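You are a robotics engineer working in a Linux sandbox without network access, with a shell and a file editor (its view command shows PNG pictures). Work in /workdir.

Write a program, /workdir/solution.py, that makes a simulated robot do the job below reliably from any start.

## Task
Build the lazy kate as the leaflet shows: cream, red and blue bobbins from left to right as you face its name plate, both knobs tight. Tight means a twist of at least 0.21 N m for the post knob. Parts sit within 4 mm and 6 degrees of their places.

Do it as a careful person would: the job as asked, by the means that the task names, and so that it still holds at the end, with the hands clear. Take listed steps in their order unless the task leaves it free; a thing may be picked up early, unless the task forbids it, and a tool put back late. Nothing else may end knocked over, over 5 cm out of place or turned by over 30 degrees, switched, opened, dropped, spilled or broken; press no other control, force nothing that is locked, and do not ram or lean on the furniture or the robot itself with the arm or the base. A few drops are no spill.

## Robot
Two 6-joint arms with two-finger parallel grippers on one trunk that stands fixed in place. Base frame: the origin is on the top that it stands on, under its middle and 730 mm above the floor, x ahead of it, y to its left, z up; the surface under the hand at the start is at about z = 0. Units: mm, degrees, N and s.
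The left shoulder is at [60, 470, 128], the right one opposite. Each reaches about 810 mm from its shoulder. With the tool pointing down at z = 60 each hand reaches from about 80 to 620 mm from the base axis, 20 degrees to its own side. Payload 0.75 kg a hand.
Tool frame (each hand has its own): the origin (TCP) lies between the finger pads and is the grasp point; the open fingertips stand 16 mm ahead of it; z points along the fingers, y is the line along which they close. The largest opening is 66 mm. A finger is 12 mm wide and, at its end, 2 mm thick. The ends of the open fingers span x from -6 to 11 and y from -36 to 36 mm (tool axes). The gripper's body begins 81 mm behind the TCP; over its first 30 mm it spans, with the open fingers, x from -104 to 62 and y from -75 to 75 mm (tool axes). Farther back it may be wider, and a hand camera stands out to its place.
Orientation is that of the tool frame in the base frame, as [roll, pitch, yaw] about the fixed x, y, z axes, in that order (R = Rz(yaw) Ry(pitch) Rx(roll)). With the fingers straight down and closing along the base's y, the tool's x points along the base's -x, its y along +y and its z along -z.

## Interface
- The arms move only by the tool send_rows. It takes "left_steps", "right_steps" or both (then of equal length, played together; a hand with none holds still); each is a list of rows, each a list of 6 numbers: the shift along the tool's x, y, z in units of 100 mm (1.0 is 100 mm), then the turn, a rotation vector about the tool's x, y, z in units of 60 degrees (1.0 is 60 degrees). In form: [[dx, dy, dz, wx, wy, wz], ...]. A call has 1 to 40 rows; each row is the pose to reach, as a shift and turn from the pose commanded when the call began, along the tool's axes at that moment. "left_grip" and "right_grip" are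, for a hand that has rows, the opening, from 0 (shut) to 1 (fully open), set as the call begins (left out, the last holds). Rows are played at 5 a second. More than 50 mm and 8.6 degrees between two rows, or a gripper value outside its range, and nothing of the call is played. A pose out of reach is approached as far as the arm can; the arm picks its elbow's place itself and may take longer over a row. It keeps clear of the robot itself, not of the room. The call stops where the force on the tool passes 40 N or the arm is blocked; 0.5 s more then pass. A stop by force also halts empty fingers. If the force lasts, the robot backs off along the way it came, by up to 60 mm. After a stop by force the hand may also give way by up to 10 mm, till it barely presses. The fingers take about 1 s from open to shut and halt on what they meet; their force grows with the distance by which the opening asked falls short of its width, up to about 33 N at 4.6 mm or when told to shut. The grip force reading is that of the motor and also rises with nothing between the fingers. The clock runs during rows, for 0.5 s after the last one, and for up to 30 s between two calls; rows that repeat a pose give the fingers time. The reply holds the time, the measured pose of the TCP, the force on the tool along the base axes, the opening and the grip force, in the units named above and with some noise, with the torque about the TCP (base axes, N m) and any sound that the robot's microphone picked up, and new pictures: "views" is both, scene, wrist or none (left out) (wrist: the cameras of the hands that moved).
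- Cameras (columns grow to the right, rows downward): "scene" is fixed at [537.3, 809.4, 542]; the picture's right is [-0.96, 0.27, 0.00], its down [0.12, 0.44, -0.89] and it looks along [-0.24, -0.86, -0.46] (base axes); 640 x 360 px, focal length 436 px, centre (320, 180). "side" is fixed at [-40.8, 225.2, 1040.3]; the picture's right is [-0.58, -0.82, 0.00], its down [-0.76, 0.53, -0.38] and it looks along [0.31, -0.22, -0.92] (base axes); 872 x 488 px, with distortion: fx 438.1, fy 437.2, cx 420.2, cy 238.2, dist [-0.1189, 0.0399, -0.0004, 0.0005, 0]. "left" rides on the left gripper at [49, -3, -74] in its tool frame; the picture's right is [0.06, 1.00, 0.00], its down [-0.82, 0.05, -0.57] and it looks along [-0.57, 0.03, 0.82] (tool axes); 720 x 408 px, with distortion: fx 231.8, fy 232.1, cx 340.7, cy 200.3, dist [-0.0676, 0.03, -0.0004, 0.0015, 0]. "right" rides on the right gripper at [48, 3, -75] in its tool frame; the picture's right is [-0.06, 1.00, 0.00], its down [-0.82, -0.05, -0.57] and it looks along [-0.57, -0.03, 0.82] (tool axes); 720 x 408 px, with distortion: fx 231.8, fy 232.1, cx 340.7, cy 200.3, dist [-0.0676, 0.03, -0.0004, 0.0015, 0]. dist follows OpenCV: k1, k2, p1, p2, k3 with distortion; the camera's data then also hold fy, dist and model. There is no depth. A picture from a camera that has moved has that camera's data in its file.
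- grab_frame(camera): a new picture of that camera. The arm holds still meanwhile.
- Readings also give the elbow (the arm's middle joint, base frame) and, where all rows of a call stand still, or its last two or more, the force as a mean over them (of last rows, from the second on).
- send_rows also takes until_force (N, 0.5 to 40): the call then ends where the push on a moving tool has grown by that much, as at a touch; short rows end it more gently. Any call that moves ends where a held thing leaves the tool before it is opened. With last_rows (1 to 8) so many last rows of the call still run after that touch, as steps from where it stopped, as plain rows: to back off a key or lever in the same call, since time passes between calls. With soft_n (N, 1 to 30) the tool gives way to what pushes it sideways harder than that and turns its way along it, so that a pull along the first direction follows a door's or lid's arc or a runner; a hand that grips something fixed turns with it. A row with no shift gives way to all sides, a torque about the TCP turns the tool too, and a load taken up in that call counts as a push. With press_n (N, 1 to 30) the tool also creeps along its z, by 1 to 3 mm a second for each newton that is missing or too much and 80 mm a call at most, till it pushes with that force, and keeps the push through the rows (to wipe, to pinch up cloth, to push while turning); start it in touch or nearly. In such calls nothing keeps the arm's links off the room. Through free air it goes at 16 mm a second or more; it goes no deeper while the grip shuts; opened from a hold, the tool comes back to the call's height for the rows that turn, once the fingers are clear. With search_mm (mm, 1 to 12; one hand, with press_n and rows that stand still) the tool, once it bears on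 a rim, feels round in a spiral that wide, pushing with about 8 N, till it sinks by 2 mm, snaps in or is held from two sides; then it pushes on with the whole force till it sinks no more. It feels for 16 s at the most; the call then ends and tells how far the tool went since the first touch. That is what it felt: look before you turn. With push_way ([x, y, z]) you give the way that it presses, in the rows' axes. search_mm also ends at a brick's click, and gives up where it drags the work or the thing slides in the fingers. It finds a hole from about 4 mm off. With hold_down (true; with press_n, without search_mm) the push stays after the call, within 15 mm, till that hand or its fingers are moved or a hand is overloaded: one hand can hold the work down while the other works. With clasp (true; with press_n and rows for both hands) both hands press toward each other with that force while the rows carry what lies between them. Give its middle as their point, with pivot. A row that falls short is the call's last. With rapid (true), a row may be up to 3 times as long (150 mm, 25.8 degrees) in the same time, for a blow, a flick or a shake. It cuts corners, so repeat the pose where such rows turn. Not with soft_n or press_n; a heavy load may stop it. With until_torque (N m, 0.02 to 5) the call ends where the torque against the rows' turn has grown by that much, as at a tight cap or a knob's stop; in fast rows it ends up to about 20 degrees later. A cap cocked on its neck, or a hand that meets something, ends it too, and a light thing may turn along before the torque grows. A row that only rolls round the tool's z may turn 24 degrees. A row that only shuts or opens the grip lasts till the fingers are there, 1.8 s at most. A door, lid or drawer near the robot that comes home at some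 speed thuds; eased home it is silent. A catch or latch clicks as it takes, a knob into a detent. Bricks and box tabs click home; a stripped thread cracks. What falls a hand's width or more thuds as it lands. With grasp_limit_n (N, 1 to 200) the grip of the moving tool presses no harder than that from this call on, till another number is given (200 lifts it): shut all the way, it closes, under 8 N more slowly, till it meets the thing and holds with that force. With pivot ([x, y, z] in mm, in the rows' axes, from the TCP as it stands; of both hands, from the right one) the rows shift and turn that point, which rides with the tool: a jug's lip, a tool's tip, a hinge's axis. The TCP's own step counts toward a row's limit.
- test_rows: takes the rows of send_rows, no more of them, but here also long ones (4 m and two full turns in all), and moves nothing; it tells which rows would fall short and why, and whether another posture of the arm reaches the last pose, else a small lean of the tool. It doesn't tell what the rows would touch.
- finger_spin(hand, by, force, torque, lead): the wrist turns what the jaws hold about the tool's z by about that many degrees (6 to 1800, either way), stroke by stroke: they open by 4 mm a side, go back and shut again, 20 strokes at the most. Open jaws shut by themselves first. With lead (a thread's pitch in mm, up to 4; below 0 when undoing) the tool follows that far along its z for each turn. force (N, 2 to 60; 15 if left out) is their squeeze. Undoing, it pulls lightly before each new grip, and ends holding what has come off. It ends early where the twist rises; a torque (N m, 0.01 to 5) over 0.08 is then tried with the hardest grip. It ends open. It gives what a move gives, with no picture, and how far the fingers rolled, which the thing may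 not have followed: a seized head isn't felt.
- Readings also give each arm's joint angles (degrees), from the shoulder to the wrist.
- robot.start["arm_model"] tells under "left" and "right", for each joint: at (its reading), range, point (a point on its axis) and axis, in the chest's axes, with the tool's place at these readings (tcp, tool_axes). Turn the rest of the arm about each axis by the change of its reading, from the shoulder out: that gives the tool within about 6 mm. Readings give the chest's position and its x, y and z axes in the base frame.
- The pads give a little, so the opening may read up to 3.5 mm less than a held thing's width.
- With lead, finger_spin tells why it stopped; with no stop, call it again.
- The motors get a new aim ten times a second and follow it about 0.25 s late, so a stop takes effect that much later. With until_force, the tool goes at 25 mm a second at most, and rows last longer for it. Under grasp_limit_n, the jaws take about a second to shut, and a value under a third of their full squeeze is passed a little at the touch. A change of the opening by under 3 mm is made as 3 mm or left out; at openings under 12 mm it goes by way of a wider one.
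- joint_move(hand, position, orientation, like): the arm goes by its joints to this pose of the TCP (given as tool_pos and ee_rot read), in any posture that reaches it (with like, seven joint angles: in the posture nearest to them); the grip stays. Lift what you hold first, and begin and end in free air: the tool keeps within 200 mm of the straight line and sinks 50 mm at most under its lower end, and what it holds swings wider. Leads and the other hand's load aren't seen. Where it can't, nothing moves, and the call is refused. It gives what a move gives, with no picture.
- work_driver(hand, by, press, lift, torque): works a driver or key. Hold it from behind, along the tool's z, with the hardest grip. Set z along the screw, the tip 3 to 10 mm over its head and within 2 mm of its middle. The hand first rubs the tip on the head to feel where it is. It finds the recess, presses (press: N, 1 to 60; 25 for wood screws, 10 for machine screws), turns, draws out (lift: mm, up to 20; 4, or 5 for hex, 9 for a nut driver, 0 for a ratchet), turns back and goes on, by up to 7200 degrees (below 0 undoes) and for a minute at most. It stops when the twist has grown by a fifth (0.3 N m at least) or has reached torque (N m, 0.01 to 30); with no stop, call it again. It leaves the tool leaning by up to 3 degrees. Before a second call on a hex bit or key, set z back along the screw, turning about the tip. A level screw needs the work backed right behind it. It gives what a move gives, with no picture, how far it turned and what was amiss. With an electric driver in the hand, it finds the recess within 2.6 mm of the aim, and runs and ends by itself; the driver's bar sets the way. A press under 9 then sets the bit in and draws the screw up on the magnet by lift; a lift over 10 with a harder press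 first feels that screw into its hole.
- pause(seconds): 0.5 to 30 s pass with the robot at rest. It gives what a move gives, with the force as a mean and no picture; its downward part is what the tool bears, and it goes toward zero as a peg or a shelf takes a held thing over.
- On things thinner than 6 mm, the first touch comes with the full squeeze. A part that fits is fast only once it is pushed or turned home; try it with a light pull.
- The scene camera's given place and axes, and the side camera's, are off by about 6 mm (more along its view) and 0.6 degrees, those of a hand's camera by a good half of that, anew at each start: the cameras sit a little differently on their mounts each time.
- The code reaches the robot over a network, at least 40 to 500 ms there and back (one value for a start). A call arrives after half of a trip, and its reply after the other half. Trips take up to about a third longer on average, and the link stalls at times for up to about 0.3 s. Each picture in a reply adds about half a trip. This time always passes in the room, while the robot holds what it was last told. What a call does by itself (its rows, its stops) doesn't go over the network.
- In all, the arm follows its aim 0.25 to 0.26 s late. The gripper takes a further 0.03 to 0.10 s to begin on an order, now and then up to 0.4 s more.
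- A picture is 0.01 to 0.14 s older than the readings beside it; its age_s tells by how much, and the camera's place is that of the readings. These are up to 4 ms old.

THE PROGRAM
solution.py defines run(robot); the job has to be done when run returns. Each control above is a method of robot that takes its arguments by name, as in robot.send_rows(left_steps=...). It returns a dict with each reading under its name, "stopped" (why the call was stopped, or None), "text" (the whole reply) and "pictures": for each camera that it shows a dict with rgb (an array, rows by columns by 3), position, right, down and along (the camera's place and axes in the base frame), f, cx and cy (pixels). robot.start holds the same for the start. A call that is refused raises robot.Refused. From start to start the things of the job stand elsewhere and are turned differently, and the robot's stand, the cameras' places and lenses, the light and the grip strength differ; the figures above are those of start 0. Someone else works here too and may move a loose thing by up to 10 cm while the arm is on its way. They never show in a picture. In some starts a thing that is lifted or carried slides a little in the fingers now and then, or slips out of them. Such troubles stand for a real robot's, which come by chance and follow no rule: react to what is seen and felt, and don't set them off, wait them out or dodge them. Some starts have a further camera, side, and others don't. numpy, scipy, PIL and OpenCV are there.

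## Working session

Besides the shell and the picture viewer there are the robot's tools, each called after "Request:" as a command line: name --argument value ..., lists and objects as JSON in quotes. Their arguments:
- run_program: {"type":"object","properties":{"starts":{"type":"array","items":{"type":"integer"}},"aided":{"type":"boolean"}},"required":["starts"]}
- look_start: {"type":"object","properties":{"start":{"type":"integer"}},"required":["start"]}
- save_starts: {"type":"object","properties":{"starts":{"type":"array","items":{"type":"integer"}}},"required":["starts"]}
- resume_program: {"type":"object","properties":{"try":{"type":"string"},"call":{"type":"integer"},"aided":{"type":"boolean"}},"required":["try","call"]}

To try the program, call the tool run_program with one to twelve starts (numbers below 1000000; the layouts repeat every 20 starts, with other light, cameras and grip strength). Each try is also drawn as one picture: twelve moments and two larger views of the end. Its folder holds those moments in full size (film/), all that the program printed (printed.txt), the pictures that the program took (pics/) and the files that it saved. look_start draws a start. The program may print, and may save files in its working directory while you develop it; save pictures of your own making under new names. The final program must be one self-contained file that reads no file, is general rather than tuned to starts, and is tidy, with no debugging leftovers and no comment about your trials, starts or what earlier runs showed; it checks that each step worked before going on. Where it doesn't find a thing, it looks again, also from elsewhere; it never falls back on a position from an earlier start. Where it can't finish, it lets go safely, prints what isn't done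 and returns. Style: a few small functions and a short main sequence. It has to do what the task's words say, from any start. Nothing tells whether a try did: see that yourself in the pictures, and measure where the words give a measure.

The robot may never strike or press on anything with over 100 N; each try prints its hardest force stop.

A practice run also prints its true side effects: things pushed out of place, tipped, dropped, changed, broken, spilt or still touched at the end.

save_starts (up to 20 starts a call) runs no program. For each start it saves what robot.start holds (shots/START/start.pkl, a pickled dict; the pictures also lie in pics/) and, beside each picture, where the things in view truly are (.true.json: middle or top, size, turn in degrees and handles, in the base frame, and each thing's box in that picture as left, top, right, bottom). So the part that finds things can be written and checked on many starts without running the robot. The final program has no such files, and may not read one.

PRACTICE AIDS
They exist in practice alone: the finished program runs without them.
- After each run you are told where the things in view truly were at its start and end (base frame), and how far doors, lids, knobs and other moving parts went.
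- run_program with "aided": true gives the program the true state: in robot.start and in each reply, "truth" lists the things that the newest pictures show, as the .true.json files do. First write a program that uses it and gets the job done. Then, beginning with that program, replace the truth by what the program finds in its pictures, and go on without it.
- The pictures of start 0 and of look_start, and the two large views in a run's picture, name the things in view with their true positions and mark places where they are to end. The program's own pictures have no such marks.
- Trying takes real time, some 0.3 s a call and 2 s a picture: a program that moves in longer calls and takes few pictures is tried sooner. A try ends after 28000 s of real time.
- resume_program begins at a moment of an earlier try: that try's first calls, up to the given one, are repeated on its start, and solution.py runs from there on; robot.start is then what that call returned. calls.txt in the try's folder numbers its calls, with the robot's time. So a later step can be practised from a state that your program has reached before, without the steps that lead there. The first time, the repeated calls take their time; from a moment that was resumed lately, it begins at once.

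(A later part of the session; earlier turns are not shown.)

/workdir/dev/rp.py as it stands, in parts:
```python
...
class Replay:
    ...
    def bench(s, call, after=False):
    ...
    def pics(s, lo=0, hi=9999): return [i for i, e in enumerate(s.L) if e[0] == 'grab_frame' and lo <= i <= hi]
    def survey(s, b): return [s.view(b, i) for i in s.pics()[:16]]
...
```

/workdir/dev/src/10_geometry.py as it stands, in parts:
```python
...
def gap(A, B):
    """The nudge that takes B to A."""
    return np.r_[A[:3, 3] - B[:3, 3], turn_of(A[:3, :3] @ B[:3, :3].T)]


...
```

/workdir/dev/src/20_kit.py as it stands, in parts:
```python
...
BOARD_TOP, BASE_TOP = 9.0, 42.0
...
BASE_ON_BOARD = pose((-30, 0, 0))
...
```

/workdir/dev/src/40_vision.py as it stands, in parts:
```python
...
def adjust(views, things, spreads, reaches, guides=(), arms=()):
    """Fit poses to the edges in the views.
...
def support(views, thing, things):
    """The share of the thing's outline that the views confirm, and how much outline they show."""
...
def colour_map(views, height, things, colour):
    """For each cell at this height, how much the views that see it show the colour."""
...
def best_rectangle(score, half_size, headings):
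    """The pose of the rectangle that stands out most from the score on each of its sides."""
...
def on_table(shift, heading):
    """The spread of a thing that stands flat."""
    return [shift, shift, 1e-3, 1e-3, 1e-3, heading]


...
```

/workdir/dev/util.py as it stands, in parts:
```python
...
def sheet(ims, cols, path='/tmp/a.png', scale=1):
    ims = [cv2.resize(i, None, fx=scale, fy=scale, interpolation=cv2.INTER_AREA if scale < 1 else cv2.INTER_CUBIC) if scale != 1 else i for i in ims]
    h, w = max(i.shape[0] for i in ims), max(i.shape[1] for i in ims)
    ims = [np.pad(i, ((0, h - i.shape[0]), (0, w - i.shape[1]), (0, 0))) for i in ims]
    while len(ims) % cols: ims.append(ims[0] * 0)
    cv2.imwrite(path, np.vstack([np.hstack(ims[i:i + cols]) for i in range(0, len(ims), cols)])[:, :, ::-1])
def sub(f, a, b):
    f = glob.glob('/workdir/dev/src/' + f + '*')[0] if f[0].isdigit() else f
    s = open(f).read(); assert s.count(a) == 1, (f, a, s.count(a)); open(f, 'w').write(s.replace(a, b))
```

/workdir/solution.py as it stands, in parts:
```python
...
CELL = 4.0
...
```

```bash
cd /workdir/dev; cat src/70_work.py src/80_job.py
```

```text
# ---------------------------------------------------------------- taking and leaving

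def carry(arm, T, pace=15.0, **options):
    """Move the part in the hand straight to a pose."""
    arm.move(T @ inv(arm.grip), pace, **options)


def holds(arm, part):
    return -5.5 < arm.opening - part.width < 3


def check_hold(arm, part):
    if not holds(arm, part):
        raise Trouble('the %s is not in the %s hand' % (part.name, arm.side))


def confirm(bench, arm, part):
    """Refit a loose part with a picture from where the hand is.  Gives the correction."""
    before, others, view = part.T, bench.things(part), bench.look(arm)
    try_pose([view] + nearest_views(part.views, before[:3, 3], others, 3), part, before, others, (3, 3, 1, 3, 3, 3), (12, 8, 5, 3, 2))
    share, count = support([view], part, others + [part])
    say('confirm', part.name, share, count, gap(part.T, before))
    least, part.seen_twice = 0.3 if part.seen_twice else 0.5, False
    if share < least or count < 15:
        part.T = before
        raise Trouble('the %s is not where it was' % part.name)
    return part.T @ inv(before)


def pick_up(bench, plan):
    """Grip the part and lift it; False if it lies so differently that the plan no longer holds."""
    part, arm, stance = plan.part, plan.arm, plan.take
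    bench.travel(arm, arm.joints(backed(stance.T @ plan.grasp)), stance.opening)
    source = confirm(bench, arm, part) @ stance.T
    if norm(gap(source, stance.T)[:3]) > 5 or norm((source - stance.T)[:3, 2]) > 0.15:
        return False
    tool = source @ plan.grasp
    arm.move(backed(tool, 0.2), 12)
    arm.settle(backed(tool, 0.2), 1.5, 2)
    arm.move(tool, 5, touching=True)
    miss = gap(tool, arm.tool())[:3]
    if norm(miss) > 3:
        arm.move(shifted(tool, miss * min(1, 6 / norm(miss))), 5, touching=True)
    left = gap(tool, arm.tool())[:3]
    arm.set_opening(0)
    say('grip', miss, left, arm.opening)
    check_hold(arm, part)
    arm.load, arm.grip = part, pose(apply(inv(arm.tool()), source[:3, 3]) * (1, 0, 1), plan.grasp[:3, :3].T)
    roof = Obstacles(bench.easel.placed())
    lift = next((z for z in (LIFT, 30) if roof.clearance(part.placed(shifted(source, Z * z))) > 8), 20)
    arm.move(shifted(arm.tool(), Z * lift), 7)
    check_hold(arm, part)
    return True


def let_go(arm, opening):
    arm.load = None
    arm.set_opening(opening)
    arm.move(backed(arm.tool()), 10)


def set_down(bench, arm, stance):
    part = arm.load
    bench.travel(arm, arm.joints(shifted(stance.T, Z * LIFT) @ inv(arm.grip)))
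    measure(bench, arm, [bench.look(arm)])
    carry(arm, shifted(stance.T, Z * 8))
    carry(arm, shifted(stance.T, Z * -2), 4, touching=True)
    let_go(arm, stance.opening)
    part.T, part.views = stance.T, [bench.look(arm)]


def restage(bench, plan):
    """Move a part to where it can be gripped better."""
    if pick_up(bench, plan):
        set_down(bench, plan.arm, plan.leave)


def put_aside(bench, arm):
    """Set the part in the hand down on the board: the way it lies best, or else the way it is held."""
    part = arm.load
    for R in (*part.rests, part.T[:3, :3]):
        spots = free_spots(bench, part, R)[:16]
        goals = [(0, T) for spot in spots for T in part.alike(spot)]
        if goals and (stance := leaving_stance(bench, arm, goals, spots[0][2, 3] + LIFT)):
            return set_down(bench, arm, stance)


def draw_nearer(bench, plan):
    """Press the open fingertips on the far edge of the rail and draw it toward the robot."""
    rail, arm, start, end = plan.part, plan.arm, plan.take.T, plan.leave.T
    bench.travel(arm, arm.joints(backed(start)), MAX_OPENING)
    confirm(bench, arm, rail)
    arm.move(shifted(start, Z * 8), 10)
    arm.move(shifted(start, Z * -4), 4, touching=True)
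    say('press', gap(arm.tool(), start))
    arm.move(shifted(end, Z * -4), 4, touching=True)
    say('pulled', gap(arm.tool(), end))
    arm.move(shifted(arm.tool(), Z * 15), 5)
    arm.move(backed(arm.tool()))
    rail.T = shifted(rail.T, gap(end, start)[:3])
    bench.find_again(rail)


# ---------------------------------------------------------------- fitting

STROKE = 150    # the wrist turns from -STROKE to STROKE degrees
TIGHT = 0.3     # N m; well over the 0.21 that is asked for


def play_of(mates):
    """The spreads of rods or posts that may lean in their holes."""
    return {mate: pivoted(mate.T, at_height(mate.T, BASE_TOP - 10)[:3, 3], UPRIGHT, (0.4, 0.4, 0.3, 1, 1, 0.5)) for mate in mates}


def measure(bench, arm, views, mates=()):
    """Fit the part in the hand, the base and the part's mates.  Gives how well the views agree."""
    part, tool, base = arm.load, arm.tool(), bench.base.T
    held, others = part.T, bench.things(part)
    pad = apply(tool, (4, 0, 10))
    spread, fits = pivoted(held, pad, tool[:3, :3], (5, 1, 5, 1, 8, 1)), []
    for drop, swing in itertools.product((0, 10), (0, 12, -12, 25, -25)):
        guess = pose(pad - Z * drop, turn(tool[:3, 1] * swing)) @ shifted(held, -pad)
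        share, T = try_pose(views, part, guess, others, spread, (14, 10, 7, 5, 3, 2))
        fits.append((share - 0.05 * bool(fits), T))
        if fits[0][0] > 0.6:
            break
    part.T = max(fits, key=lambda fit: fit[0])[1]
    adjust(views, others + [part], {part: spread, bench.base: on_table(0.7, 0.2), **play_of(mates)}, (8, 5, 3, 2, 2))
    for each in bench.parts:
        if each.fitted and each not in mates:
            each.T = bench.base.T @ inv(base) @ each.T
    arm.hold(part)
    share = support(views, part, others + [part])[0]
    say('measure', share, len(fits), gap(part.T, held), 'base', gap(bench.base.T, base)[[0, 1, 5]], support(views, bench.base, others + [part])[0])
    return share


def lined_up(bench, part, y):
    """The seat as the mates truly stand, turned as nearly like the part as may be."""
    seat, mates = bench.seat(part, y), bench.mates(part, y)
    if mates:
        tops = np.array([apply(mate.T, Z * 77) for mate in mates])
        seat = pose((*tops.mean(0)[:2], seat[2, 3]), seat[:3, :3])
        if len(mates) > 1:
            seat[:3, :3] = turn(Z * (heading_of(tops[0] - tops[1]) + 90))
    seat = min(part.alike(seat), key=lambda T: norm(gap(T, part.T)[3:]))
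    return nudge(seat, np.r_[0, 0, 0, 0, 0, gap(part.T, seat)[5]]) if len(part.spins) > 4 else seat


def watch(bench, arm, y, stance, headings):
    """Bring the other hand's camera to see, from the side, where the part is to go in."""
    part, mates = arm.load, bench.mates(arm.load, y)
    down = stance.T @ inv(arm.grip)
    ways = [at_height(down, z) for z in np.linspace(down[2, 3], arm.tool()[2, 3], 4)] + [backed(down)]
    swept = [pair for T in ways for pair in arm.solids(arm.joints(T), MAX_OPENING)]
    mouth = np.r_[stance.T[:2, 3], part.entry + part.corners[:, 2].min() + 3]
    unlike = [heading_of(down[:3, 1]) - 90] * 2 + headings[-1:]
    return bench.look_at(bench.other(arm), mouth, 0.25, subject=[part, bench.base, *mates], keep_clear=swept, unlike=unlike, slopes=(15, 30, 45))


def line_up(bench, arm, y, stance, headings):
    """Bring the part in the hand to just above its mouth; False if it has slid or is not seen well."""
    part, helper, grip = arm.load, bench.other(arm), arm.grip
    side = watch(bench, arm, y, stance, headings)
    say('watch', side and side.eye, side and side.heading - heading_of(arm.tool()[:3, 1]) + 90)
    headings += [side.heading] if side else []
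    for moves in range(5):
        check_hold(arm, part)
        before = part.T
        share = measure(bench, arm, [bench.look(arm)] + ([bench.look(helper) if moves else side] if side else []), bench.mates(part, y))
        if share < 0.35 or norm(gap(arm.grip, grip)[3:]) > 6 or norm(gap(arm.grip, grip)[:3]) > 10:
            return False
        hover = at_height(lined_up(bench, part, y), part.entry + 4)
        if moves and norm(gap(part.T, before)[:3]) < 1.5 and norm(gap(hover, part.T)[:2]) < 0.6 + 0.2 * moves:
            break
        carry(arm, hover, 8)
        arm.settle(hover @ inv(arm.grip), 0.8)
    return True


def sink(arm, T, pace, slack):
    """Lower the part in the hand toward a pose, and tell whether it gets within `slack` of that height."""
    carry(arm, T, pace, touching=True)
    say('sink', T[2, 3], gap(arm.load.T, T))
    return arm.load.T[2, 3] < T[2, 3] + slack


def lower(bench, arm, y, stance):
    """Slide the part home from just above its mouth and let go; False if it sticks."""
    part, height = arm.load, stance.T[2, 3]
    goal = lined_up(bench, part, y)
    if not sink(arm, at_height(goal, part.entry - 9), 3, 4.5):
        return False
    goal[:2, 3] = bench.seat(part, y)[:2, 3]
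    ways = np.array([0 * X, X, -X, Y, -Y]) * 3
    any(sink(arm, shifted(at_height(goal, part.entry - 18), way), 3, 5) for way in ways)
    depth, slack = (3, 7) if height <= part.seat else (0, 15)
    if not any(sink(arm, shifted(at_height(goal, height - depth), way), 7, slack) for way in ways):
        return False
    let_go(arm, stance.opening)
    return True


def twist_of(arm, reply):
    """The torque with which the thing in the hand resists a clockwise turn."""
    return -np.dot(reply[arm.side + '_wrist_torque'], arm.tool()[:3, 2])


def over_knob(knob, heading):
    return pose((*knob.T[:2, 3], knob.seat + 11.5), pointing(heading, 0))


def regrip(bench, arm, knob, angle, inset):
    """Open, wind the wrist back to an angle, see where the knob is, and shut on it with its axis at tool x = inset."""
    arm.set_opening(45)
    arm.roll(angle, 20)
    before = knob.T
    share, T = try_pose([bench.look(arm)], knob, before, bench.things(knob), (3, 3, 2, 0.3, 0.3, 0.1), (12, 8, 5, 3, 2))
    knob.T = T if share > SURE else before
    say('regrip', share, gap(T, before)[:3], T[2, 3])
    arm.settle(over_knob(knob, heading_of(arm.tool()[:3, 1]) - 90) @ pose(-X * inset), 1.2, 3)
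    arm.set_opening(0)
    check_hold(arm, knob)


def tighten(bench, arm, knob, free):
    """Turn on in small steps with the middle of the pads; whether the twist gets to TIGHT over `free`."""
    regrip(bench, arm, knob, -30, 4)
    start, twists = arm.tool()[:3, 3], [0, 0]
    while min(twists[-2:]) < TIGHT:
        slipping = arm.opening < knob.width - 3 or norm(arm.tool()[:3, 3] - start) > 3.5
        if slipping or len(twists) > 24 or (len(twists) > 10 and max(twists) < 0.1):
            break
        twists.append(twist_of(arm, arm.roll(arm.aim[5] + np.clip((TIGHT - twists[-1]) * 20, 1.5, 4), 5)) - free)
    say('tighten', np.array(twists[2:]) * 100, free * 100, arm.opening, arm.tool()[:3, 3] - start, (inv(arm.tool()) @ knob.T)[:3, 3])
    return min(twists[-2:]) >= TIGHT


def turn_down(bench, arm, knob):
    """Turn a knob that sits on its stud, stroke by stroke, until it is tight."""
    free = [0.04]
    for _ in range(14):
        regrip(bench, arm, knob, -STROKE, 0.5)
        reply = arm.roll(STROKE, 12, until_torque=0.12)
        say('stroke', arm.q[5], twist_of(arm, reply) * 100, arm.opening, arm.tool()[:3, 3] - knob.T[:3, 3])
        if not reply['stopped']:
            free.append(twist_of(arm, reply))
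        elif tighten(bench, arm, knob, np.clip(np.median(free), 0, 0.1)):
            return let_go(arm, 45)
    raise Trouble('a knob does not come tight')


def screw_on(bench, arm, y):
    """Start the knob on its stud from just above it and turn it tight; False if it does not take."""
    knob, goal = arm.load, lined_up(bench, arm.load, y)
    carry(arm, at_height(goal, knob.entry - 10), 3, touching=True)
    say('on stud', gap(knob.T, goal)[:3])
    bench.park(bench.other(arm))
    arm.roll(STROKE, 12, until_torque=0.25)
    say('started', gap(knob.T, goal)[:3])
    if knob.T[2, 3] > knob.entry - 4.5:
        return False
    arm.load, knob.T = None, at_height(goal, knob.T[2, 3])
    turn_down(bench, arm, knob)
    return True


def screw_on_again(bench, knob):
    """Go back to a knob that has been left on its stud, and turn it tight."""
    arm = min(bench.arms, key=lambda arm: norm((arm.root - knob.T)[:3, 3]))
    over = over_knob(knob, heading_of((knob.T - arm.root)[:3, 3]))
    bench.travel(arm, arm.joints(backed(over)), 45)
    confirm(bench, arm, knob)
    arm.move(over, 8)
    turn_down(bench, arm, knob)


def insert(bench, arm, y):
    """Put the part in the hand into or onto its place."""
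    part, headings = arm.load, []
    for _ in range(5):
        bench.park(bench.other(arm))
        stance = leaving_stance(bench, arm, seat_goals(part, bench.seat(part, y)), part.entry + HOVER)
        if not stance:
            break
        bench.travel(arm, arm.joints(at_height(stance.T, part.entry + HOVER) @ inv(arm.grip)))
        if line_up(bench, arm, y, stance, headings):
            if screw_on(bench, arm, y) if part.name == 'knob' else lower(bench, arm, y, stance):
                return
        carry(arm, at_height(part.T, part.entry + HOVER), 7)
    raise Trouble('the %s does not go into its place' % part.name)


def is_seated(bench, part, y, views):
    """Whether the views show the part in its place; they also show how its mates lean now."""
    seat, others, before = bench.seat(part, y), bench.things(part), part.T
    share, T = try_pose(views, part, seat, others, (2, 2, 2, 1, 1, 1), (9, 6, 4, 3, 2))
    part.fitted = share > SURE and norm(gap(T, seat)[:2]) < 4 and abs(gap(T, seat)[2]) < 3
    if not part.fitted:
        part.T = before
    elif mates := bench.mates(part, y):
        adjust(views, others + [part], play_of(mates), (12, 8, 5, 3, 2), [part, bench.base])
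    say('seated', share, gap(T, seat), [(apply(m.T, Z * 77) - seat[:3, 3])[:2].round(1) for m in bench.mates(part, y)])
    return part.fitted


def is_stuck(bench, part, views):
    """Whether the views show the part somewhere between its mouth and its seat."""
    before = part.T
    heights = np.arange(part.entry, part.seat, -8)
    share, T = max((try_pose(views, part, at_height(before, z), bench.things(part), (3, 3, 4, 5, 5, 3)) for z in heights), key=lambda fit: fit[0])
    say('stuck', share, T[:3, 3])
    part.T, part.views = T if share > 0.55 else before, views
    return share > 0.55


# ---------------------------------------------------------------- the job

def take_stock(bench):
    """Find every part of the kit, the tall ones first."""
    bobbins = [Bobbin(colour) for colour in ('red', 'cream', 'blue')]
    for part in [Post(), Post(), Rod(), Rod(), Rod(), *bobbins, Rail(), Whorl(), Whorl(), Whorl(), Knob(), Knob()]:
        if not bench.find(part, bench.views):
            bench.search(part)


def look_again(bench, plan):
    bench.find_again(plan.part)


def choose(bench, name, y, bound=99):
    """What to do next about a loose part of this name, and the plan for it; over the bound, it is rather moved first."""
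    parts = sorted((part for part in bench.parts if part.name == name and not part.fitted),
                   key=lambda part: norm((part.T - bench.seat(part, y))[:2, 3]))
    plans = sorted(filter(None, (fitting_plan(bench, part, bench.seat(part, y)) for part in parts)), key=lambda plan: plan.cost)
    if plans and plans[0].cost < bound:
        return pick_up, plans[0]
    for part in parts:
        if name == 'rail' and (plan := drawing_plan(bench, part)):
            return draw_nearer, plan
        if plan := staging_plan(bench, part, bench.seat(part, y)):
            return restage, plan
    if plans:
        return pick_up, plans[0]
    for part in parts:
        if not part.seen_twice:
            return look_again, Plan(0, part, None, None, None, None)
    raise Lost('a %s lies where no hand can grip it' % name)


def recover(bench, part, y):
    """Sort things out after a mishap with this part."""
    seat = bench.seat(part, y)
    at_seat = norm((part.T - seat)[:2, 3]) < 15
    for arm in bench.arms:
        if arm.load and holds(arm, part):
            if at_seat:
                carry(arm, at_height(part.T, part.entry + HOVER), 7)
            bench.park(bench.other(arm))
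            return put_aside(bench, arm)
        if arm.load or arm.opening < part.width + 5:
            let_go(arm, min(part.width + 14, MAX_OPENING))
    views = at_seat and bench.look_round(seat[:3, 3], [part, *bench.mates(part, y)], slopes=(25, 45))
    if not (views and (is_seated(bench, part, y, views) or is_stuck(bench, part, views))):
        bench.find_again(part)
    elif part.name == 'knob':
        part.fitted, part.views = False, views
        screw_on_again(bench, part)
        if not is_seated(bench, part, y, bench.look_round(seat[:3, 3], [part], slopes=(25, 45))):
            raise Trouble('the knob is tight but not down')


def fit(bench, name, y, only_ready=False):
    """One step of the leaflet, tried again after mishaps; or only bring the part to where it can be gripped."""
    part, troubled = None, False
    for attempt in range(20):
        try:
            if troubled and part:
                recover(bench, part, y)
            troubled = False
            if arm := next((arm for arm in bench.arms if arm.load), None):
                insert(bench, arm, y)
                troubled = not is_seated(bench, part, y, [bench.look(each) for each in bench.arms])
                continue
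            bench.park_both()
            if part and part.fitted:
                return
            action, plan = choose(bench, name, y, 5.5 if only_ready and attempt < 3 else 99)
            part = plan.part
            say('PLAN', part.name, action.__name__, plan.arm and plan.arm.side, plan.cost, part.T[:3, 3], plan.leave and plan.leave.T[:3, 3])
            if only_ready and action is pick_up:
                return
            action(bench, plan)
        except Trouble as trouble:
            say('TROUBLE', trouble)
            troubled = True
    raise Lost('the %s could not be fitted' % name)


def stand_clear(bench):
    """Put down whatever is still held and take both hands away."""
    for arm in bench.arms:
        with suppress(Trouble):
            if arm.load:
                put_aside(bench, arm)
    for arm in bench.arms:
        with suppress(Trouble):
            if arm.load or arm.opening < 30:
                let_go(arm, MAX_OPENING)
            bench.park(arm)


def run(robot):
    bench, steps = Bench(robot), list(STEPS)
    say('begin', bench)
    try:
        bench.calibrate()
        take_stock(bench)
        bench.find_name_plate()
        fit(bench, 'rail', 0, only_ready=True)
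        while steps:
            fit(bench, *steps[0])
            steps.pop(0)
        print('The lazy kate is built, and both knobs are tight.')
    except (Trouble, Lost) as reason:
        say('LOST', reason)
        print('Stopped: %s. Not fitted: %s.' % (reason, ', '.join(name for name, _ in steps)))
        stand_clear(bench)
```

```bash
cd /workdir/dev; cat logwrap.py m1.py build.py rp.py bench.py resume.py tr.sh sm.py util.py
```

```text
# ---------------------------------------------------------------- DEV
import pickle, time, traceback
job = run
np.set_printoptions(precision=2, suppress=True, linewidth=200)
class Log:
    def __init__(s, robot):
        s._r = robot; s.start = robot.start; s.Refused = robot.Refused; s.log = [('start', {}, s._strip(robot.start))]; s.trace = []
    def _strip(s, r):
        r = dict(r)
        if r.get('pictures'):
            r['pictures'] = {c: {k: v for k, v in p.items() if k != 'rgb'} for c, p in r['pictures'].items()}
        return r
    def now(s): return next(r['time'] for _, _, r in s.log[::-1] if 'time' in r)
    def __getattr__(s, n):
        f = getattr(s._r, n)
        def g(**kw):
            r = f(**kw); s.log.append((n, kw, s._strip(r))); return r
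        return g
    def note(s, **kw): s.log[-1][2].setdefault('note', {}).update(kw)
    def save(s):
        pickle.dump(s.log, open('log.pkl', 'wb')); open('trace.txt', 'w').write('\n'.join(s.trace) + '\n')
def run(robot):
    robot = Log(robot)
    try: main(robot)
    except Exception: robot.trace.append(traceback.format_exc()[-1500:]); print(traceback.format_exc()[-200:])
    finally: robot.save()
ROBOT = []
def say(*a):
    if isinstance(a[0], str) and a[0] == 'begin': return ROBOT.append(a[1])
    t = ' '.join('%.2f' % x if isinstance(x, float) else str(np.round(x, 1)) if isinstance(x, np.ndarray) else str(x) for x in a)
    r = ROBOT[0]; r.trace.append('%d t%.0f %s' % (len(r.log) - 1, r.now(), t))
    if len(ROBOT) > 1: r.note(**{'state': state(ROBOT[1])})
def state(b):
    return dict(board=b.board.T, base=b.base.T, arms=[dict(error=a.error, green=a.green, sag=a.sag.copy(), way=a.way.copy(), aim=a.aim.copy(), grip=a.grip, load=b.parts.index(a.load) if a.load in b.parts else None) for a in b.arms],
                parts=[(p.name, p.T, p.fitted) for p in b.parts])
def main(robot):
    ROBOT.append(robot)
    job(robot)
import sys
from devlib import source
upto = int(sys.argv[2]) if len(sys.argv) > 2 else 99
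open('/workdir/solution.py', 'w').write(source(upto) + open('/workdir/dev/logwrap.py').read() + open('/workdir/dev/' + sys.argv[1]).read())
from devlib import *
exec(source(99))
def say(*a): print(*[round(x, 2) if isinstance(x, float) else x for x in a])
def make_part(n):
    return Bobbin(n.split()[0]) if 'bobbin' in n else dict(rod=Rod, whorl=Whorl, post=Post, rail=Rail, knob=Knob)[n]()
class Replay:
    def __init__(s, run):
        s.L = load(run); s.run = run
    def state(s, call, after=False):
        idx = range(call, len(s.L)) if after else range(call, -1, -1)
        return next(s.L[i][2]['note']['state'] for i in idx if 'state' in s.L[i][2].get('note', {}))
    def reading(s, call): return next(s.L[i][2] for i in range(call, -1, -1) if 'left_ee_rot' in s.L[i][2])
    def bench(s, call, after=False):
        b = Bench(Fake(s.L[0][2])); st = s.state(call, after)
        b.board.T = b.easel.T = st['board']; b.base.T = st['base']
        for n, T, f in st['parts']:
            p = make_part(n); p.T, p.fitted = T, f; b.parts.append(p)
        for a, d in zip(b.arms, st['arms']):
            a.error, a.green, a.sag, a.way, a.aim, a.grip = d['error'], d['green'], d['sag'], d['way'], d['aim'], d['grip']
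            a.load = b.parts[d['load']] if d['load'] is not None else None
            a.read(s.reading(call))
        return b
    def view(s, b, call):
        side, p = list(s.L[call][2]['pictures'].items())[0]
        for a in b.arms: a.read(s.reading(call))
        a = b.arms[side == 'right']
        return View(a, a.q, dict(p, rgb=rgb(p)), b.other(a).solids() + a.solids()[-2:], 0.25 * (call > s.pics()[15]))
    def pics(s, lo=0, hi=9999): return [i for i, e in enumerate(s.L) if e[0] == 'grab_frame' and lo <= i <= hi]
    def survey(s, b): return [s.view(b, i) for i in s.pics()[:16]]
def shot(R, call, name=None, after=True, scale=2, size=(460, 400), plain=False):
    try: b = R.bench(call, after)
    except StopIteration: b = R.bench(call)
    v = R.view(b, call); loads = [a.load for a in b.arms if a.load]
    im = cv2.resize(v.rgb, None, fx=scale, fy=scale, interpolation=cv2.INTER_CUBIC) if plain else draw(v, [b.base] + b.parts, scale, b.things())
    at = loads[0].T[:3, 3] if loads else v.tool[:3, 3] + v.tool[:3, 2] * 40
    if name is not None: at = np.array(name, float)
    im = crop(v, im, at, *size, scale).copy(); cv2.putText(im, '%s %d' % (R.run[:11], call), (4, 16), 0, 0.5, (255, 255, 0), 1)
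    return im
if __name__ == '__main__':
    R = Replay(sys.argv[1]); plain = 'p' in sys.argv[2:]; full = 'f' in sys.argv[2:]; calls = []
    for a in sys.argv[2:]:
        if '-' in a: calls += R.pics(*map(int, a.split('-')))
        elif a.isdigit(): calls.append(int(a))
    sheet([shot(R, c, plain=plain, **(dict(scale=1, size=(720, 408)) if full else {})) for c in calls], min(2 if full else 3, len(calls)))
def why(b, arm, part, T, G, opening):
    """Names the closest obstacle for each key pose."""
    out = []
    named = [(t.name + str(i), pair) for t in b.things(part) for i, pair in enumerate(t.placed())] + [('robot', p) for p in b.other(arm).solids()]
    tool = T @ G
    for P in (tool, backed(tool), shifted(tool, Z * 45)):
        q = arm.joints(P); S = arm.solids(q, opening)
        d = sorted((Obstacles([pair]).clearance([s], 15), n, k) for n, pair in named for k, s in enumerate(S))[:3]
        out.append(('' if arm.allows(q) else 'LIMIT %s ' % q.round()) + ' '.join('%s/%d:%.1f' % (n, k, c) for c, n, k in d if c < 15))
    return ' | '.join(out)
"""bench.py [cal] RUNPREFIX.. : offline take_stock on the recorded surveys"""
from rp import *
import os, time
args=[a for a in sys.argv[1:] if a!='cal']
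runs=[os.path.basename(r) for a in args for r in sorted(glob.glob('/workdir/runs/'+a+'*'))]
NAMES={'rod':'steel rod','whorl':'brake whorl','post':'post','rail':'top rail','knob':'post knob'}
for run in runs:
    R=Replay(run); b=R.bench(R.pics()[15]+1, True); b.parts=[]; t0=time.time()
    if 'cal' in sys.argv:
        old=b.base.T
        for a in b.arms: a.error=np.zeros(17)
        views=R.survey(b); s=calibrate(views,b.arms,b.board,b.base); print(run, round(s,2), gap(b.base.T,old).round(1), flush=True); continue
    views=R.survey(b); tt=truth(int(run.split('start')[1]))
    shift=b.base.T[:3,3]*(1,1,0)-np.array(next(t for t in tt if t['name']=='lazy kate base')['centre'])*(1,1,0)
    out=[]
    for part in [Post(), Post(), Rod(), Rod(), Rod(), *[Bobbin(c) for c in ('red','cream','blue')], Rail(), Whorl(), Whorl(), Whorl(), Knob(), Knob()]:
        share,part.T=next(candidates(views, part, b.things())); col=skin_match(nearest_views(views,part.T[:3,3],b.things()),part,b.things())
        name=NAMES.get(part.name, part.name.replace('bobbin','yarn bobbin'))
        err=min([norm(part.T[:3,3]-shift-t['centre']) for t in tt if t['name']==name], default=-1)
        b.parts.append(part)
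        if part.name not in('post','rod') or err>6: out.append('%s%.2f/%.2f%s%s'%(part.name[:2],share,col[0][0]/col[1],'' if abs(part.T[2,2]-1)<0.02 else '(%.2f)'%part.T[2,2], ' ERR%.0f'%err if err>5 else ''))
    print(run[:3]+run[9:], '%.0fs'%(time.time()-t0), ' '.join(out), flush=True)
# python3 resume.py RUN STATECALL tail.py  -> solution.py; prints the call to resume from
import sys, base64, zlib
from rp import *
run, call = sys.argv[1], int(sys.argv[2]); R = Replay(run); st = R.state(call)
start = {k: v for k, v in R.L[0][2].items() if k in ('arm_model', 'chest position')}
last = max(i for i in range(call + 1) if 'left_ee_rot' in R.L[i][2]); start.update({k: v for k, v in R.L[last][2].items() if k not in ('pictures', 'note')})
blob = base64.b64encode(zlib.compress(pickle.dumps((start, st)))).decode()
m = open('m1.py').read(); m = m[:m.index('def main')]
open('/workdir/solution.py', 'w').write(source() + open('logwrap.py').read() + m + '''
def restore(robot):
    import base64, zlib
    start, st = pickle.loads(zlib.decompress(base64.b64decode(%r)))
    robot.start = dict(start, **{k: v for k, v in robot.start.items() if k != 'pictures'}); robot.log[0] = ('start', {}, robot.start)
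    b = Bench(robot); b.board.T = b.easel.T = st['board']; b.base.T = st['base']
    for n, T, f in st['parts']:
        p = Bobbin(n.split()[0]) if 'bobbin' in n else dict(rod=Rod, whorl=Whorl, post=Post, rail=Rail, knob=Knob)[n](); p.T, p.fitted = T, f; b.parts.append(p)
    for a, d in zip(b.arms, st['arms']):
        a.error, a.green, a.sag, a.way, a.aim, a.grip = d['error'], d['green'], d['sag'], d['way'], d['aim'], d['grip']
        a.load = b.parts[d['load']] if d['load'] is not None else None
    ROBOT.extend([robot, b]); say('restored'); return b
def of(b, name): return sorted([p for p in b.parts if p.name == name], key=lambda p: -p.T[1, 3])
''' % blob + open(sys.argv[3]).read())
print('resume at', call)
#!/bin/bash
# short trace: tr.sh RUN [from-call [to-call]]
awk -v a=${2:-0} -v b=${3:-99999} '($1+0>=a && $1+0<=b)' /workdir/runs/$1/trace.txt | sed 's/  */ /g; s/\[ /[/g; s/ \]/]/g; s/ t[0-9]* / /' | cut -c1-150
# summary of runs: troubles, low scores
import sys, glob, re
for d in sorted(glob.glob('/workdir/runs/%s*' % sys.argv[1])):
    L = open(d + '/trace.txt').read().split('\n'); out = []; part = ''; last = None
    for l in L:
        w = l.split()
        if len(w) < 3 or not w[0].isdigit(): continue
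        if w[2] == 'PLAN':
            part = w[3]
            if 'pick_up' not in l: out.append('%s %s:%s' % (w[0], part, re.search('restage|draw_nearer|look_again', l)[0]))
        if w[2] in ('TROUBLE', 'LOST'):
            t = ' '.join(w[3:]).replace('the ', '')
            t = 'moved' if 'not where' in t else 'slip' if 'left tool' in t else 'nogrip' if 'not in' in t else t[:70]
            if (w[0], t) != last: out.append('%s %s:%s' % (w[0], part, t))
            last = (w[0], t)
        if w[2] == 'seated' and float(w[3]) < 0.55: out.append('%s %s:seated%s' % (w[0], part, w[3]))
        if w[2] == 'stuck': out.append('%s stuck%s' % (w[0], w[3]))
        if w[2] == 'measure' and float(w[3]) < 0.45: out.append('%s %s:meas%s' % (w[0], part, w[3]))
        if w[2] == 'confirm' and 0.35 < (s := float([x for x in w[3:] if re.match(r'\d\.\d\d', x)][0])) < 0.58: out.append('%s %s:conf%.2f' % (w[0], part, s))
        if w[2] == 'closer' and (s := float([x for x in w[3:] if re.match(r'\d\.\d\d', x)][0])) < 0.55: out.append('%s %s:closer%.2f' % (w[0], w[3], s))
    print(d.split('start')[1], '|', '; '.join(out), '| tighten x%d' % sum('tighten' in l for l in L))
import pickle, glob, json, os, re, cv2, numpy as np
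def load(run):
    d = run if run.startswith('/') else '/workdir/runs/' + run
    L = pickle.load(open(d + '/log.pkl', 'rb'))
    js = {}
    for f in sorted(glob.glob(d + '/pics/*.json')):
        if 'true' in f: continue
        j = json.load(open(f)); cam = f.split('_')[-1][:-5]
        js.setdefault((cam, tuple(j['position']), j.get('age_s')), []).append(f[:-5] + '.png')
    for n, kw, r in L:
        for c, p in (r.get('pictures') or {}).items():
            k = (c, tuple(np.round(p['position'], 1)), p.get('age_s'))
            if js.get(k): p['file'] = js[k].pop(0)
    return L
def rgb(p): return cv2.imread(p['file'])[:, :, ::-1].copy()
def sheet(ims, cols, path='/tmp/a.png', scale=1):
    ims = [cv2.resize(i, None, fx=scale, fy=scale, interpolation=cv2.INTER_AREA if scale < 1 else cv2.INTER_CUBIC) if scale != 1 else i for i in ims]
    h, w = max(i.shape[0] for i in ims), max(i.shape[1] for i in ims)
    ims = [np.pad(i, ((0, h - i.shape[0]), (0, w - i.shape[1]), (0, 0))) for i in ims]
    while len(ims) % cols: ims.append(ims[0] * 0)
    cv2.imwrite(path, np.vstack([np.hstack(ims[i:i + cols]) for i in range(0, len(ims), cols)])[:, :, ::-1])
def sub(f, a, b):
    f = glob.glob('/workdir/dev/src/' + f + '*')[0] if f[0].isdigit() else f
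    s = open(f).read(); assert s.count(a) == 1, (f, a, s.count(a)); open(f, 'w').write(s.replace(a, b))
```

```bash
cd /workdir/dev; export OMP_NUM_THREADS=1; diff src_bak_020/40_vision.py src/40_vision.py | head -120; cat > t43.py <<'EOF'
from rp import *
for run in sys.argv[1:]:
    R=Replay(run); b=R.bench(R.pics()[15]+1, True); b.parts=[]
    old=b.base.T; oldb=b.board.T; olde=[a.error.copy() for a in b.arms]
    for a in b.arms: a.error=np.zeros(17)
    views=R.survey(b)
    board,base=b.board,b.base
    board.T = best_rectangle(colour_map(views, BOARD_TOP, [], 'green'), (165, 440), range(-30, 31, 2))
    print('board0', gap(board.T,oldb).round(1))
    base.T = board.T @ BASE_ON_BOARD
    both = [board, base]
    adjust(views, both, {board: on_table(20, 3)}, (45, 35, 25, 18, 12, 8), arms=b.arms)
    print('board1', gap(board.T,oldb).round(1))
    base.T = best_rectangle(colour_map(views, BASE_TOP, [], 'wood'), (55, 155), range(-45, 46, 3))
    print('base0', gap(base.T,old).round(1))
    adjust(views, both, {board: on_table(20, 3), base: on_table(20, 5)}, (12, 8, 6, 4, 3, 2, 2), arms=b.arms)
    print('base1', gap(base.T,old).round(1), [support(views, t, both) for t in both])
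    for a,e in zip(b.arms,olde): print((a.error-e).round(1))
EOF
python3 t43.py 020_start105 & python3 t43.py 020_start116 > /tmp/o2; wait; cat /tmp/o2
```

```text
5c5
<     'green': ((0, 0, -0.05), (0.06, 0.07, 0.35)), 'table': ((0.25, -0.16, 0.7), (0.05, 0.05, 0.25)),
---
>     'green': ((0, 0, -0.05), (0.06, 0.07, 0.35)), 'table': ((0.22, -0.13, 0.75), (0.07, 0.06, 0.25)),
10c10,11
<     'shining brown': ((0.36, -0.04, 0.25), (0.04, 0.045, 0.25))}
---
>     'shining brown': ((0.36, -0.04, 0.25), (0.04, 0.045, 0.25)), 'shaded brass': ((0.55, -1.1, -0.8), (0.12, 0.35, 0.45))}
> BLUR = 2.5      # mm beside a thing in which its colour runs into the ground's
29c30
<     shades = [np.float32(COLOURS[name]) for name in (colour, 'shining ' + colour) if name in COLOURS]
---
>     shades = [np.float32(COLOURS[name]) for name in COLOURS if name.endswith(colour)]
56c57
<         self.slack = np.zeros(6)
---
>         self.slack, self.beliefs = np.zeros(6), {}
79,80c80,81
<     def sees(self, points, things, own_fingers=False):
<         """Which points are in the picture and hidden by nothing known."""
---
>     def sees(self, points, things, own_fingers=False, berth=-0.4):
>         """Which points are in the picture and hidden by nothing known, with that wide a berth round the things."""
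82c83
<         for placed, slack in ((self.fingers, 0.4 if own_fingers else -1.2), (self.in_sight, -2), (solids_of(things), 0.4)):
---
>         for placed, slack in ((self.fingers, 0.4 if own_fingers else -1.2), (self.in_sight, -2), (solids_of(things), -berth)):
85a87,95
>     def shows(self, colour, points):
>         """From 0 to 1: how surely the picture has this colour at these points, and not the board's or the table's."""
>         if colour not in self.beliefs:
>             odds = {name: likeness(self.tone, name) ** 2 for name in (colour, 'green', 'table')}
>             beliefs = {name: odd / (sum(odds.values()) + 0.03) for name, odd in odds.items()}
>             border = np.prod([cv2.dilate(beliefs[name], np.ones((5, 5))) for name in ('green', 'table')], axis=0)
>             self.beliefs[colour] = beliefs[colour] * (1 - border)
>         return sample(self.beliefs[colour], self.project(points))
> 
201,202c211,212
< def colour_map(views, height, things, colour, against=()):
<     """For each cell at this height, how much the views that see it show one colour and not the others."""
---
> def colour_map(views, height, things, colour):
>     """For each cell at this height, how much the views that see it show the colour."""
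207,209c217,218
<         near = near[view.sees(points[near], things)]
<         tone = sample(view.tone, view.project(points[near]))
<         total[near] += likeness(tone, colour) - sum(likeness(tone, other) for other in against)
---
>         near = near[view.sees(points[near], things, berth=BLUR)]
>         total[near] += view.shows(colour, points[near])
215c224
<     """The pose of the rectangle that covers the most score, with the least of it round about."""
---
>     """The pose of the rectangle that stands out most from the score on each of its sides."""
220,223c229,234
<         beyond = (np.abs(offsets @ turn(Z * heading)[:2, :2]) - half_size).max(-1)
<         inside, around = beyond <= 0, (beyond > 6) & (beyond < 24)
<         kernel = inside / inside.sum() - around / around.sum()
<         sums = cv2.filter2D(np.float32(score), -1, np.float32(kernel), borderType=cv2.BORDER_REPLICATE)
---
>         local = offsets @ turn(Z * heading)[:2, :2]
>         beyond = np.concatenate([local - half_size, -local - half_size], -1)
>         around = (beyond.max(-1) > 6) & (beyond.max(-1) < 24)
>         masks = [beyond.max(-1) <= 0] + [around & (beyond.argmax(-1) == side) for side in range(4)]
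>         inside, *sides = (cv2.filter2D(np.float32(score), -1, np.float32(mask / mask.sum())) for mask in masks)
>         sums = inside - (np.max(sides, axis=0) + np.mean(sides, axis=0)) / 2
243c254
<     board.T = best_rectangle(colour_map(views, BOARD_TOP, [], 'green', ['table']), (165, 440), range(-30, 31, 2))
---
>     board.T = best_rectangle(colour_map(views, BOARD_TOP, [], 'green'), (165, 440), range(-30, 31, 2))
247c258
<     base.T = best_rectangle(colour_map(views, BASE_TOP, [], 'wood', ['green', 'table']), (55, 155), range(-45, 46, 3))
---
>     base.T = best_rectangle(colour_map(views, BASE_TOP, [], 'wood'), (55, 155), range(-45, 46, 3))
board0 [ -18.3 -123.8   -0.     0.    -0.     3.9]
board1 [  -0.5 -119.3   -0.     0.    -0.     0.2]
base0 [-0.2 -0.1  0.  -0.   0.  -0.1]
base1 [-0.   0.2  0.  -0.   0.   0. ] [(0.45044066757766216, 4031), (0.8201898983648414, 2468)]
[-0.   0.1 -0.1  0.  -0.  -0.  -0.3  0.4  0.9  0.1  0.1  0.  -0.  -0.1 -0.  -0.   0. ]
[-0.  -0.1  0.1  0.  -0.   0.2  0.2  0.4  0.5 -0.1  0.1 -0.2  0.1  0.2 -0.   0.1 -0.1]
board0 [-18.7  -5.1  -0.    0.   -0.    6.2]
board1 [-1.7  1.7 -0.   0.  -0.   0.3]
base0 [-0.5  2.5  0.  -0.   0.   0.2]
base1 [-0.5  1.2 -0.  -0.   0.   0.1] [(0.7835736458529411, 4163), (0.8004248889243614, 2376)]
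[ 0.1 -0.   0.  -0.   0.  -0.  -1.   0.9 -0.   0.  -0.  -0.   0.  -0.  -0.   0.  -0. ]
[ 0.1 -0.   0.   0.  -0.  -0.   0.2  0.9  0.   0.   0.   0.  -0.  -0.  -0.  -0.   0. ]
```

```bash
cd /workdir/dev; export OMP_NUM_THREADS=1; cat > t44.py <<'EOF'
from rp import *
ims=[]
for run in sys.argv[1:]:
    R=Replay(run); b=R.bench(R.pics()[15]+1, True); b.parts=[]
    for a in b.arms: a.error=np.zeros(17)
    views=R.survey(b)
    m=colour_map(views, BOARD_TOP, [], 'green')
    ims.append(np.dstack([np.clip(m*255,0,255).astype(np.uint8)]*3)[::-1,::-1])
    print([a.green for a in b.arms])
sheet(ims,2,scale=2)
EOF
python3 t44.py 020_start105 020_start116 020_start106 020_start102
```

```text
[array([-0.13, -0.12,  4.58], dtype=float32), array([-0.11, -0.12,  4.67], dtype=float32)]
[array([-0.05, -0.23,  4.64], dtype=float32), array([-0.08, -0.22,  4.65], dtype=float32)]
[array([-0.13, -0.12,  4.36], dtype=float32), array([-0.11, -0.11,  4.87], dtype=float32)]
[array([-0.08, -0.16,  4.54], dtype=float32), array([-0.05, -0.18,  4.61], dtype=float32)]
```

View /tmp/a.png

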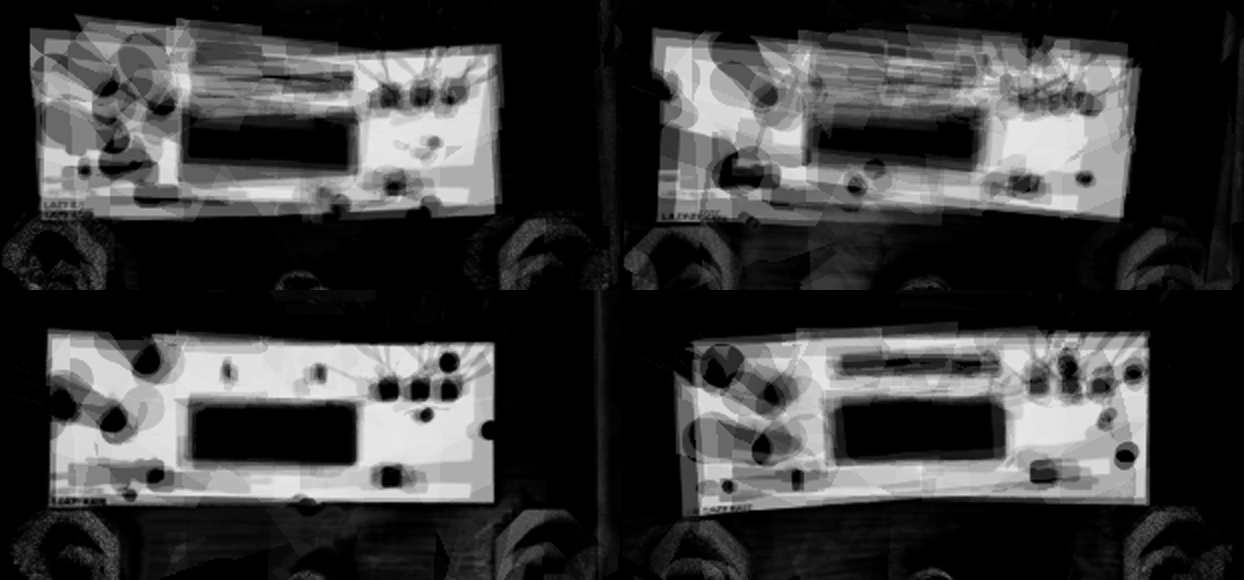

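```bash
cd /workdir/dev; export OMP_NUM_THREADS=1; cat > ed6.py <<'EOF'
from util import sub
sub('40', """    reach = int(norm(np.add(half_size, 24)) / CELL) + 1
""", """    outer = np.multiply(half_size, 1.08) + 5
    reach = int(norm(outer + 18) / CELL) + 1
""")
sub('40', """        beyond = np.concatenate([local - half_size, -local - half_size], -1)
        around = (beyond.max(-1) > 6) & (beyond.max(-1) < 24)
        masks = [beyond.max(-1) <= 0] + [around & (beyond.argmax(-1) == side) for side in range(4)]
""", """        beyond = np.concatenate([local - outer, -local - outer], -1)
        around = (beyond.max(-1) > 0) & (beyond.max(-1) < 18)
        masks = [(np.abs(local) <= half_size).all(-1)] + [around & (beyond.argmax(-1) == side) for side in range(4)]
""")
EOF
python3 ed6.py; (timeout 550 python3 bench.py cal 020 012 > /tmp/o1 2>&1 &  timeout 550 python3 bench.py cal 016 011 > /tmp/o2 2>&1; wait); cat /tmp/o1 /tmp/o2
```

```text
020_start100 0.76 [-0.   0.4  0.  -0.  -0.   0. ]
020_start102 0.82 [-0.   0.6  0.   0.  -0.   0. ]
020_start103 0.73 [-0.  0.  0. -0. -0.  0.]
020_start104 0.72 [ 0.3 -0.3 -0.  -0.   0.  -0. ]
020_start105 0.78 [ 0.   0.8 -0.  -0.   0.   0. ]
020_start106 0.69 [-0.   0.3  0.   0.  -0.   0. ]
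020_start108 0.78 [-0.   0.7 -0.   0.  -0.   0. ]
020_start112 0.73 [-0.  -0.4 -0.  -0.   0.  -0. ]
020_start114 0.76 [-0.3  0.   0.  -0.  -0.   0. ]
020_start116 0.78 [-0.4  1.1 -0.  -0.   0.   0.1]
020_start117 0.71 [-0.   0.4  0.  -0.   0.   0. ]
020_start118 0.76 [-0.1  0.4  0.   0.   0.   0. ]
012_start44 0.7 [ 0.   0.7 -0.   0.   0.   0. ]
012_start48 0.78 [ 0.   0.7  0.   0.  -0.   0. ]
012_start50 0.74 [-0. -0. -0.  0.  0. -0.]
012_start52 0.74 [-0. -0. -0. -0.  0. -0.]
012_start54 0.77 [-0.3  0.4  0.   0.  -0.   0. ]
012_start57 0.71 [-0.   0.4 -0.  -0.  -0.   0. ]
012_start60 0.8 [ 0.   0.1 -0.   0.  -0.   0. ]
012_start61 0.75 [ 0.  0. -0.  0. -0.  0.]
012_start66 0.7 [-0.   0.3  0.  -0.  -0.   0. ]
012_start67 0.69 [0.  0.4 0.  0.  0.  0. ]
012_start69 0.75 [-0.   0.1 -0.   0.   0.   0. ]
012_start73 0.76 [-0.1 -0.   0.   0.  -0.  -0. ]
016_start43 0.72 [-0.   0.3  0.  -0.  -0.   0. ]
016_start51 0.78 [-0.1  0.   0.  -0.  -0.   0. ]
016_start55 0.78 [-0.   0.1 -0.   0.   0.   0. ]
016_start58 0.75 [-0.1  0.4  0.  -0.  -0.   0. ]
016_start59 0.79 [-0. -0.  0. -0. -0. -0.]
016_start64 0.72 [ 0.3  0.  -0.  -0.   0.   0. ]
016_start77 0.71 [-0.   0.4 -0.   0.   0.   0. ]
016_start81 0.75 [-0.   0.3  0.  -0.  -0.   0. ]
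016_start86 0.7 [-0. -0. -0. -0. -0. -0.]
016_start87 0.69 [-0.   0.7  0.  -0.  -0.   0. ]
016_start89 0.75 [-0.1  0.3 -0.   0.   0.   0. ]
016_start93 0.74 [-0.3  0.3 -0.   0.   0.   0. ]
011_start40 0.77 [ 0.   0.1 -0.   0.   0.   0. ]
011_start41 0.73 [-0.   0.3  0.  -0.  -0.   0. ]
011_start46 0.72 [-0.   0.3 -0.   0.   0.   0. ]
011_start47 0.66 [-0. -0.  0.  0.  0. -0.]
011_start49 0.75 [-0.  -0.2  0.   0.  -0.  -0. ]
011_start53 0.77 [-0.   0.3  0.  -0.  -0.   0. ]
```

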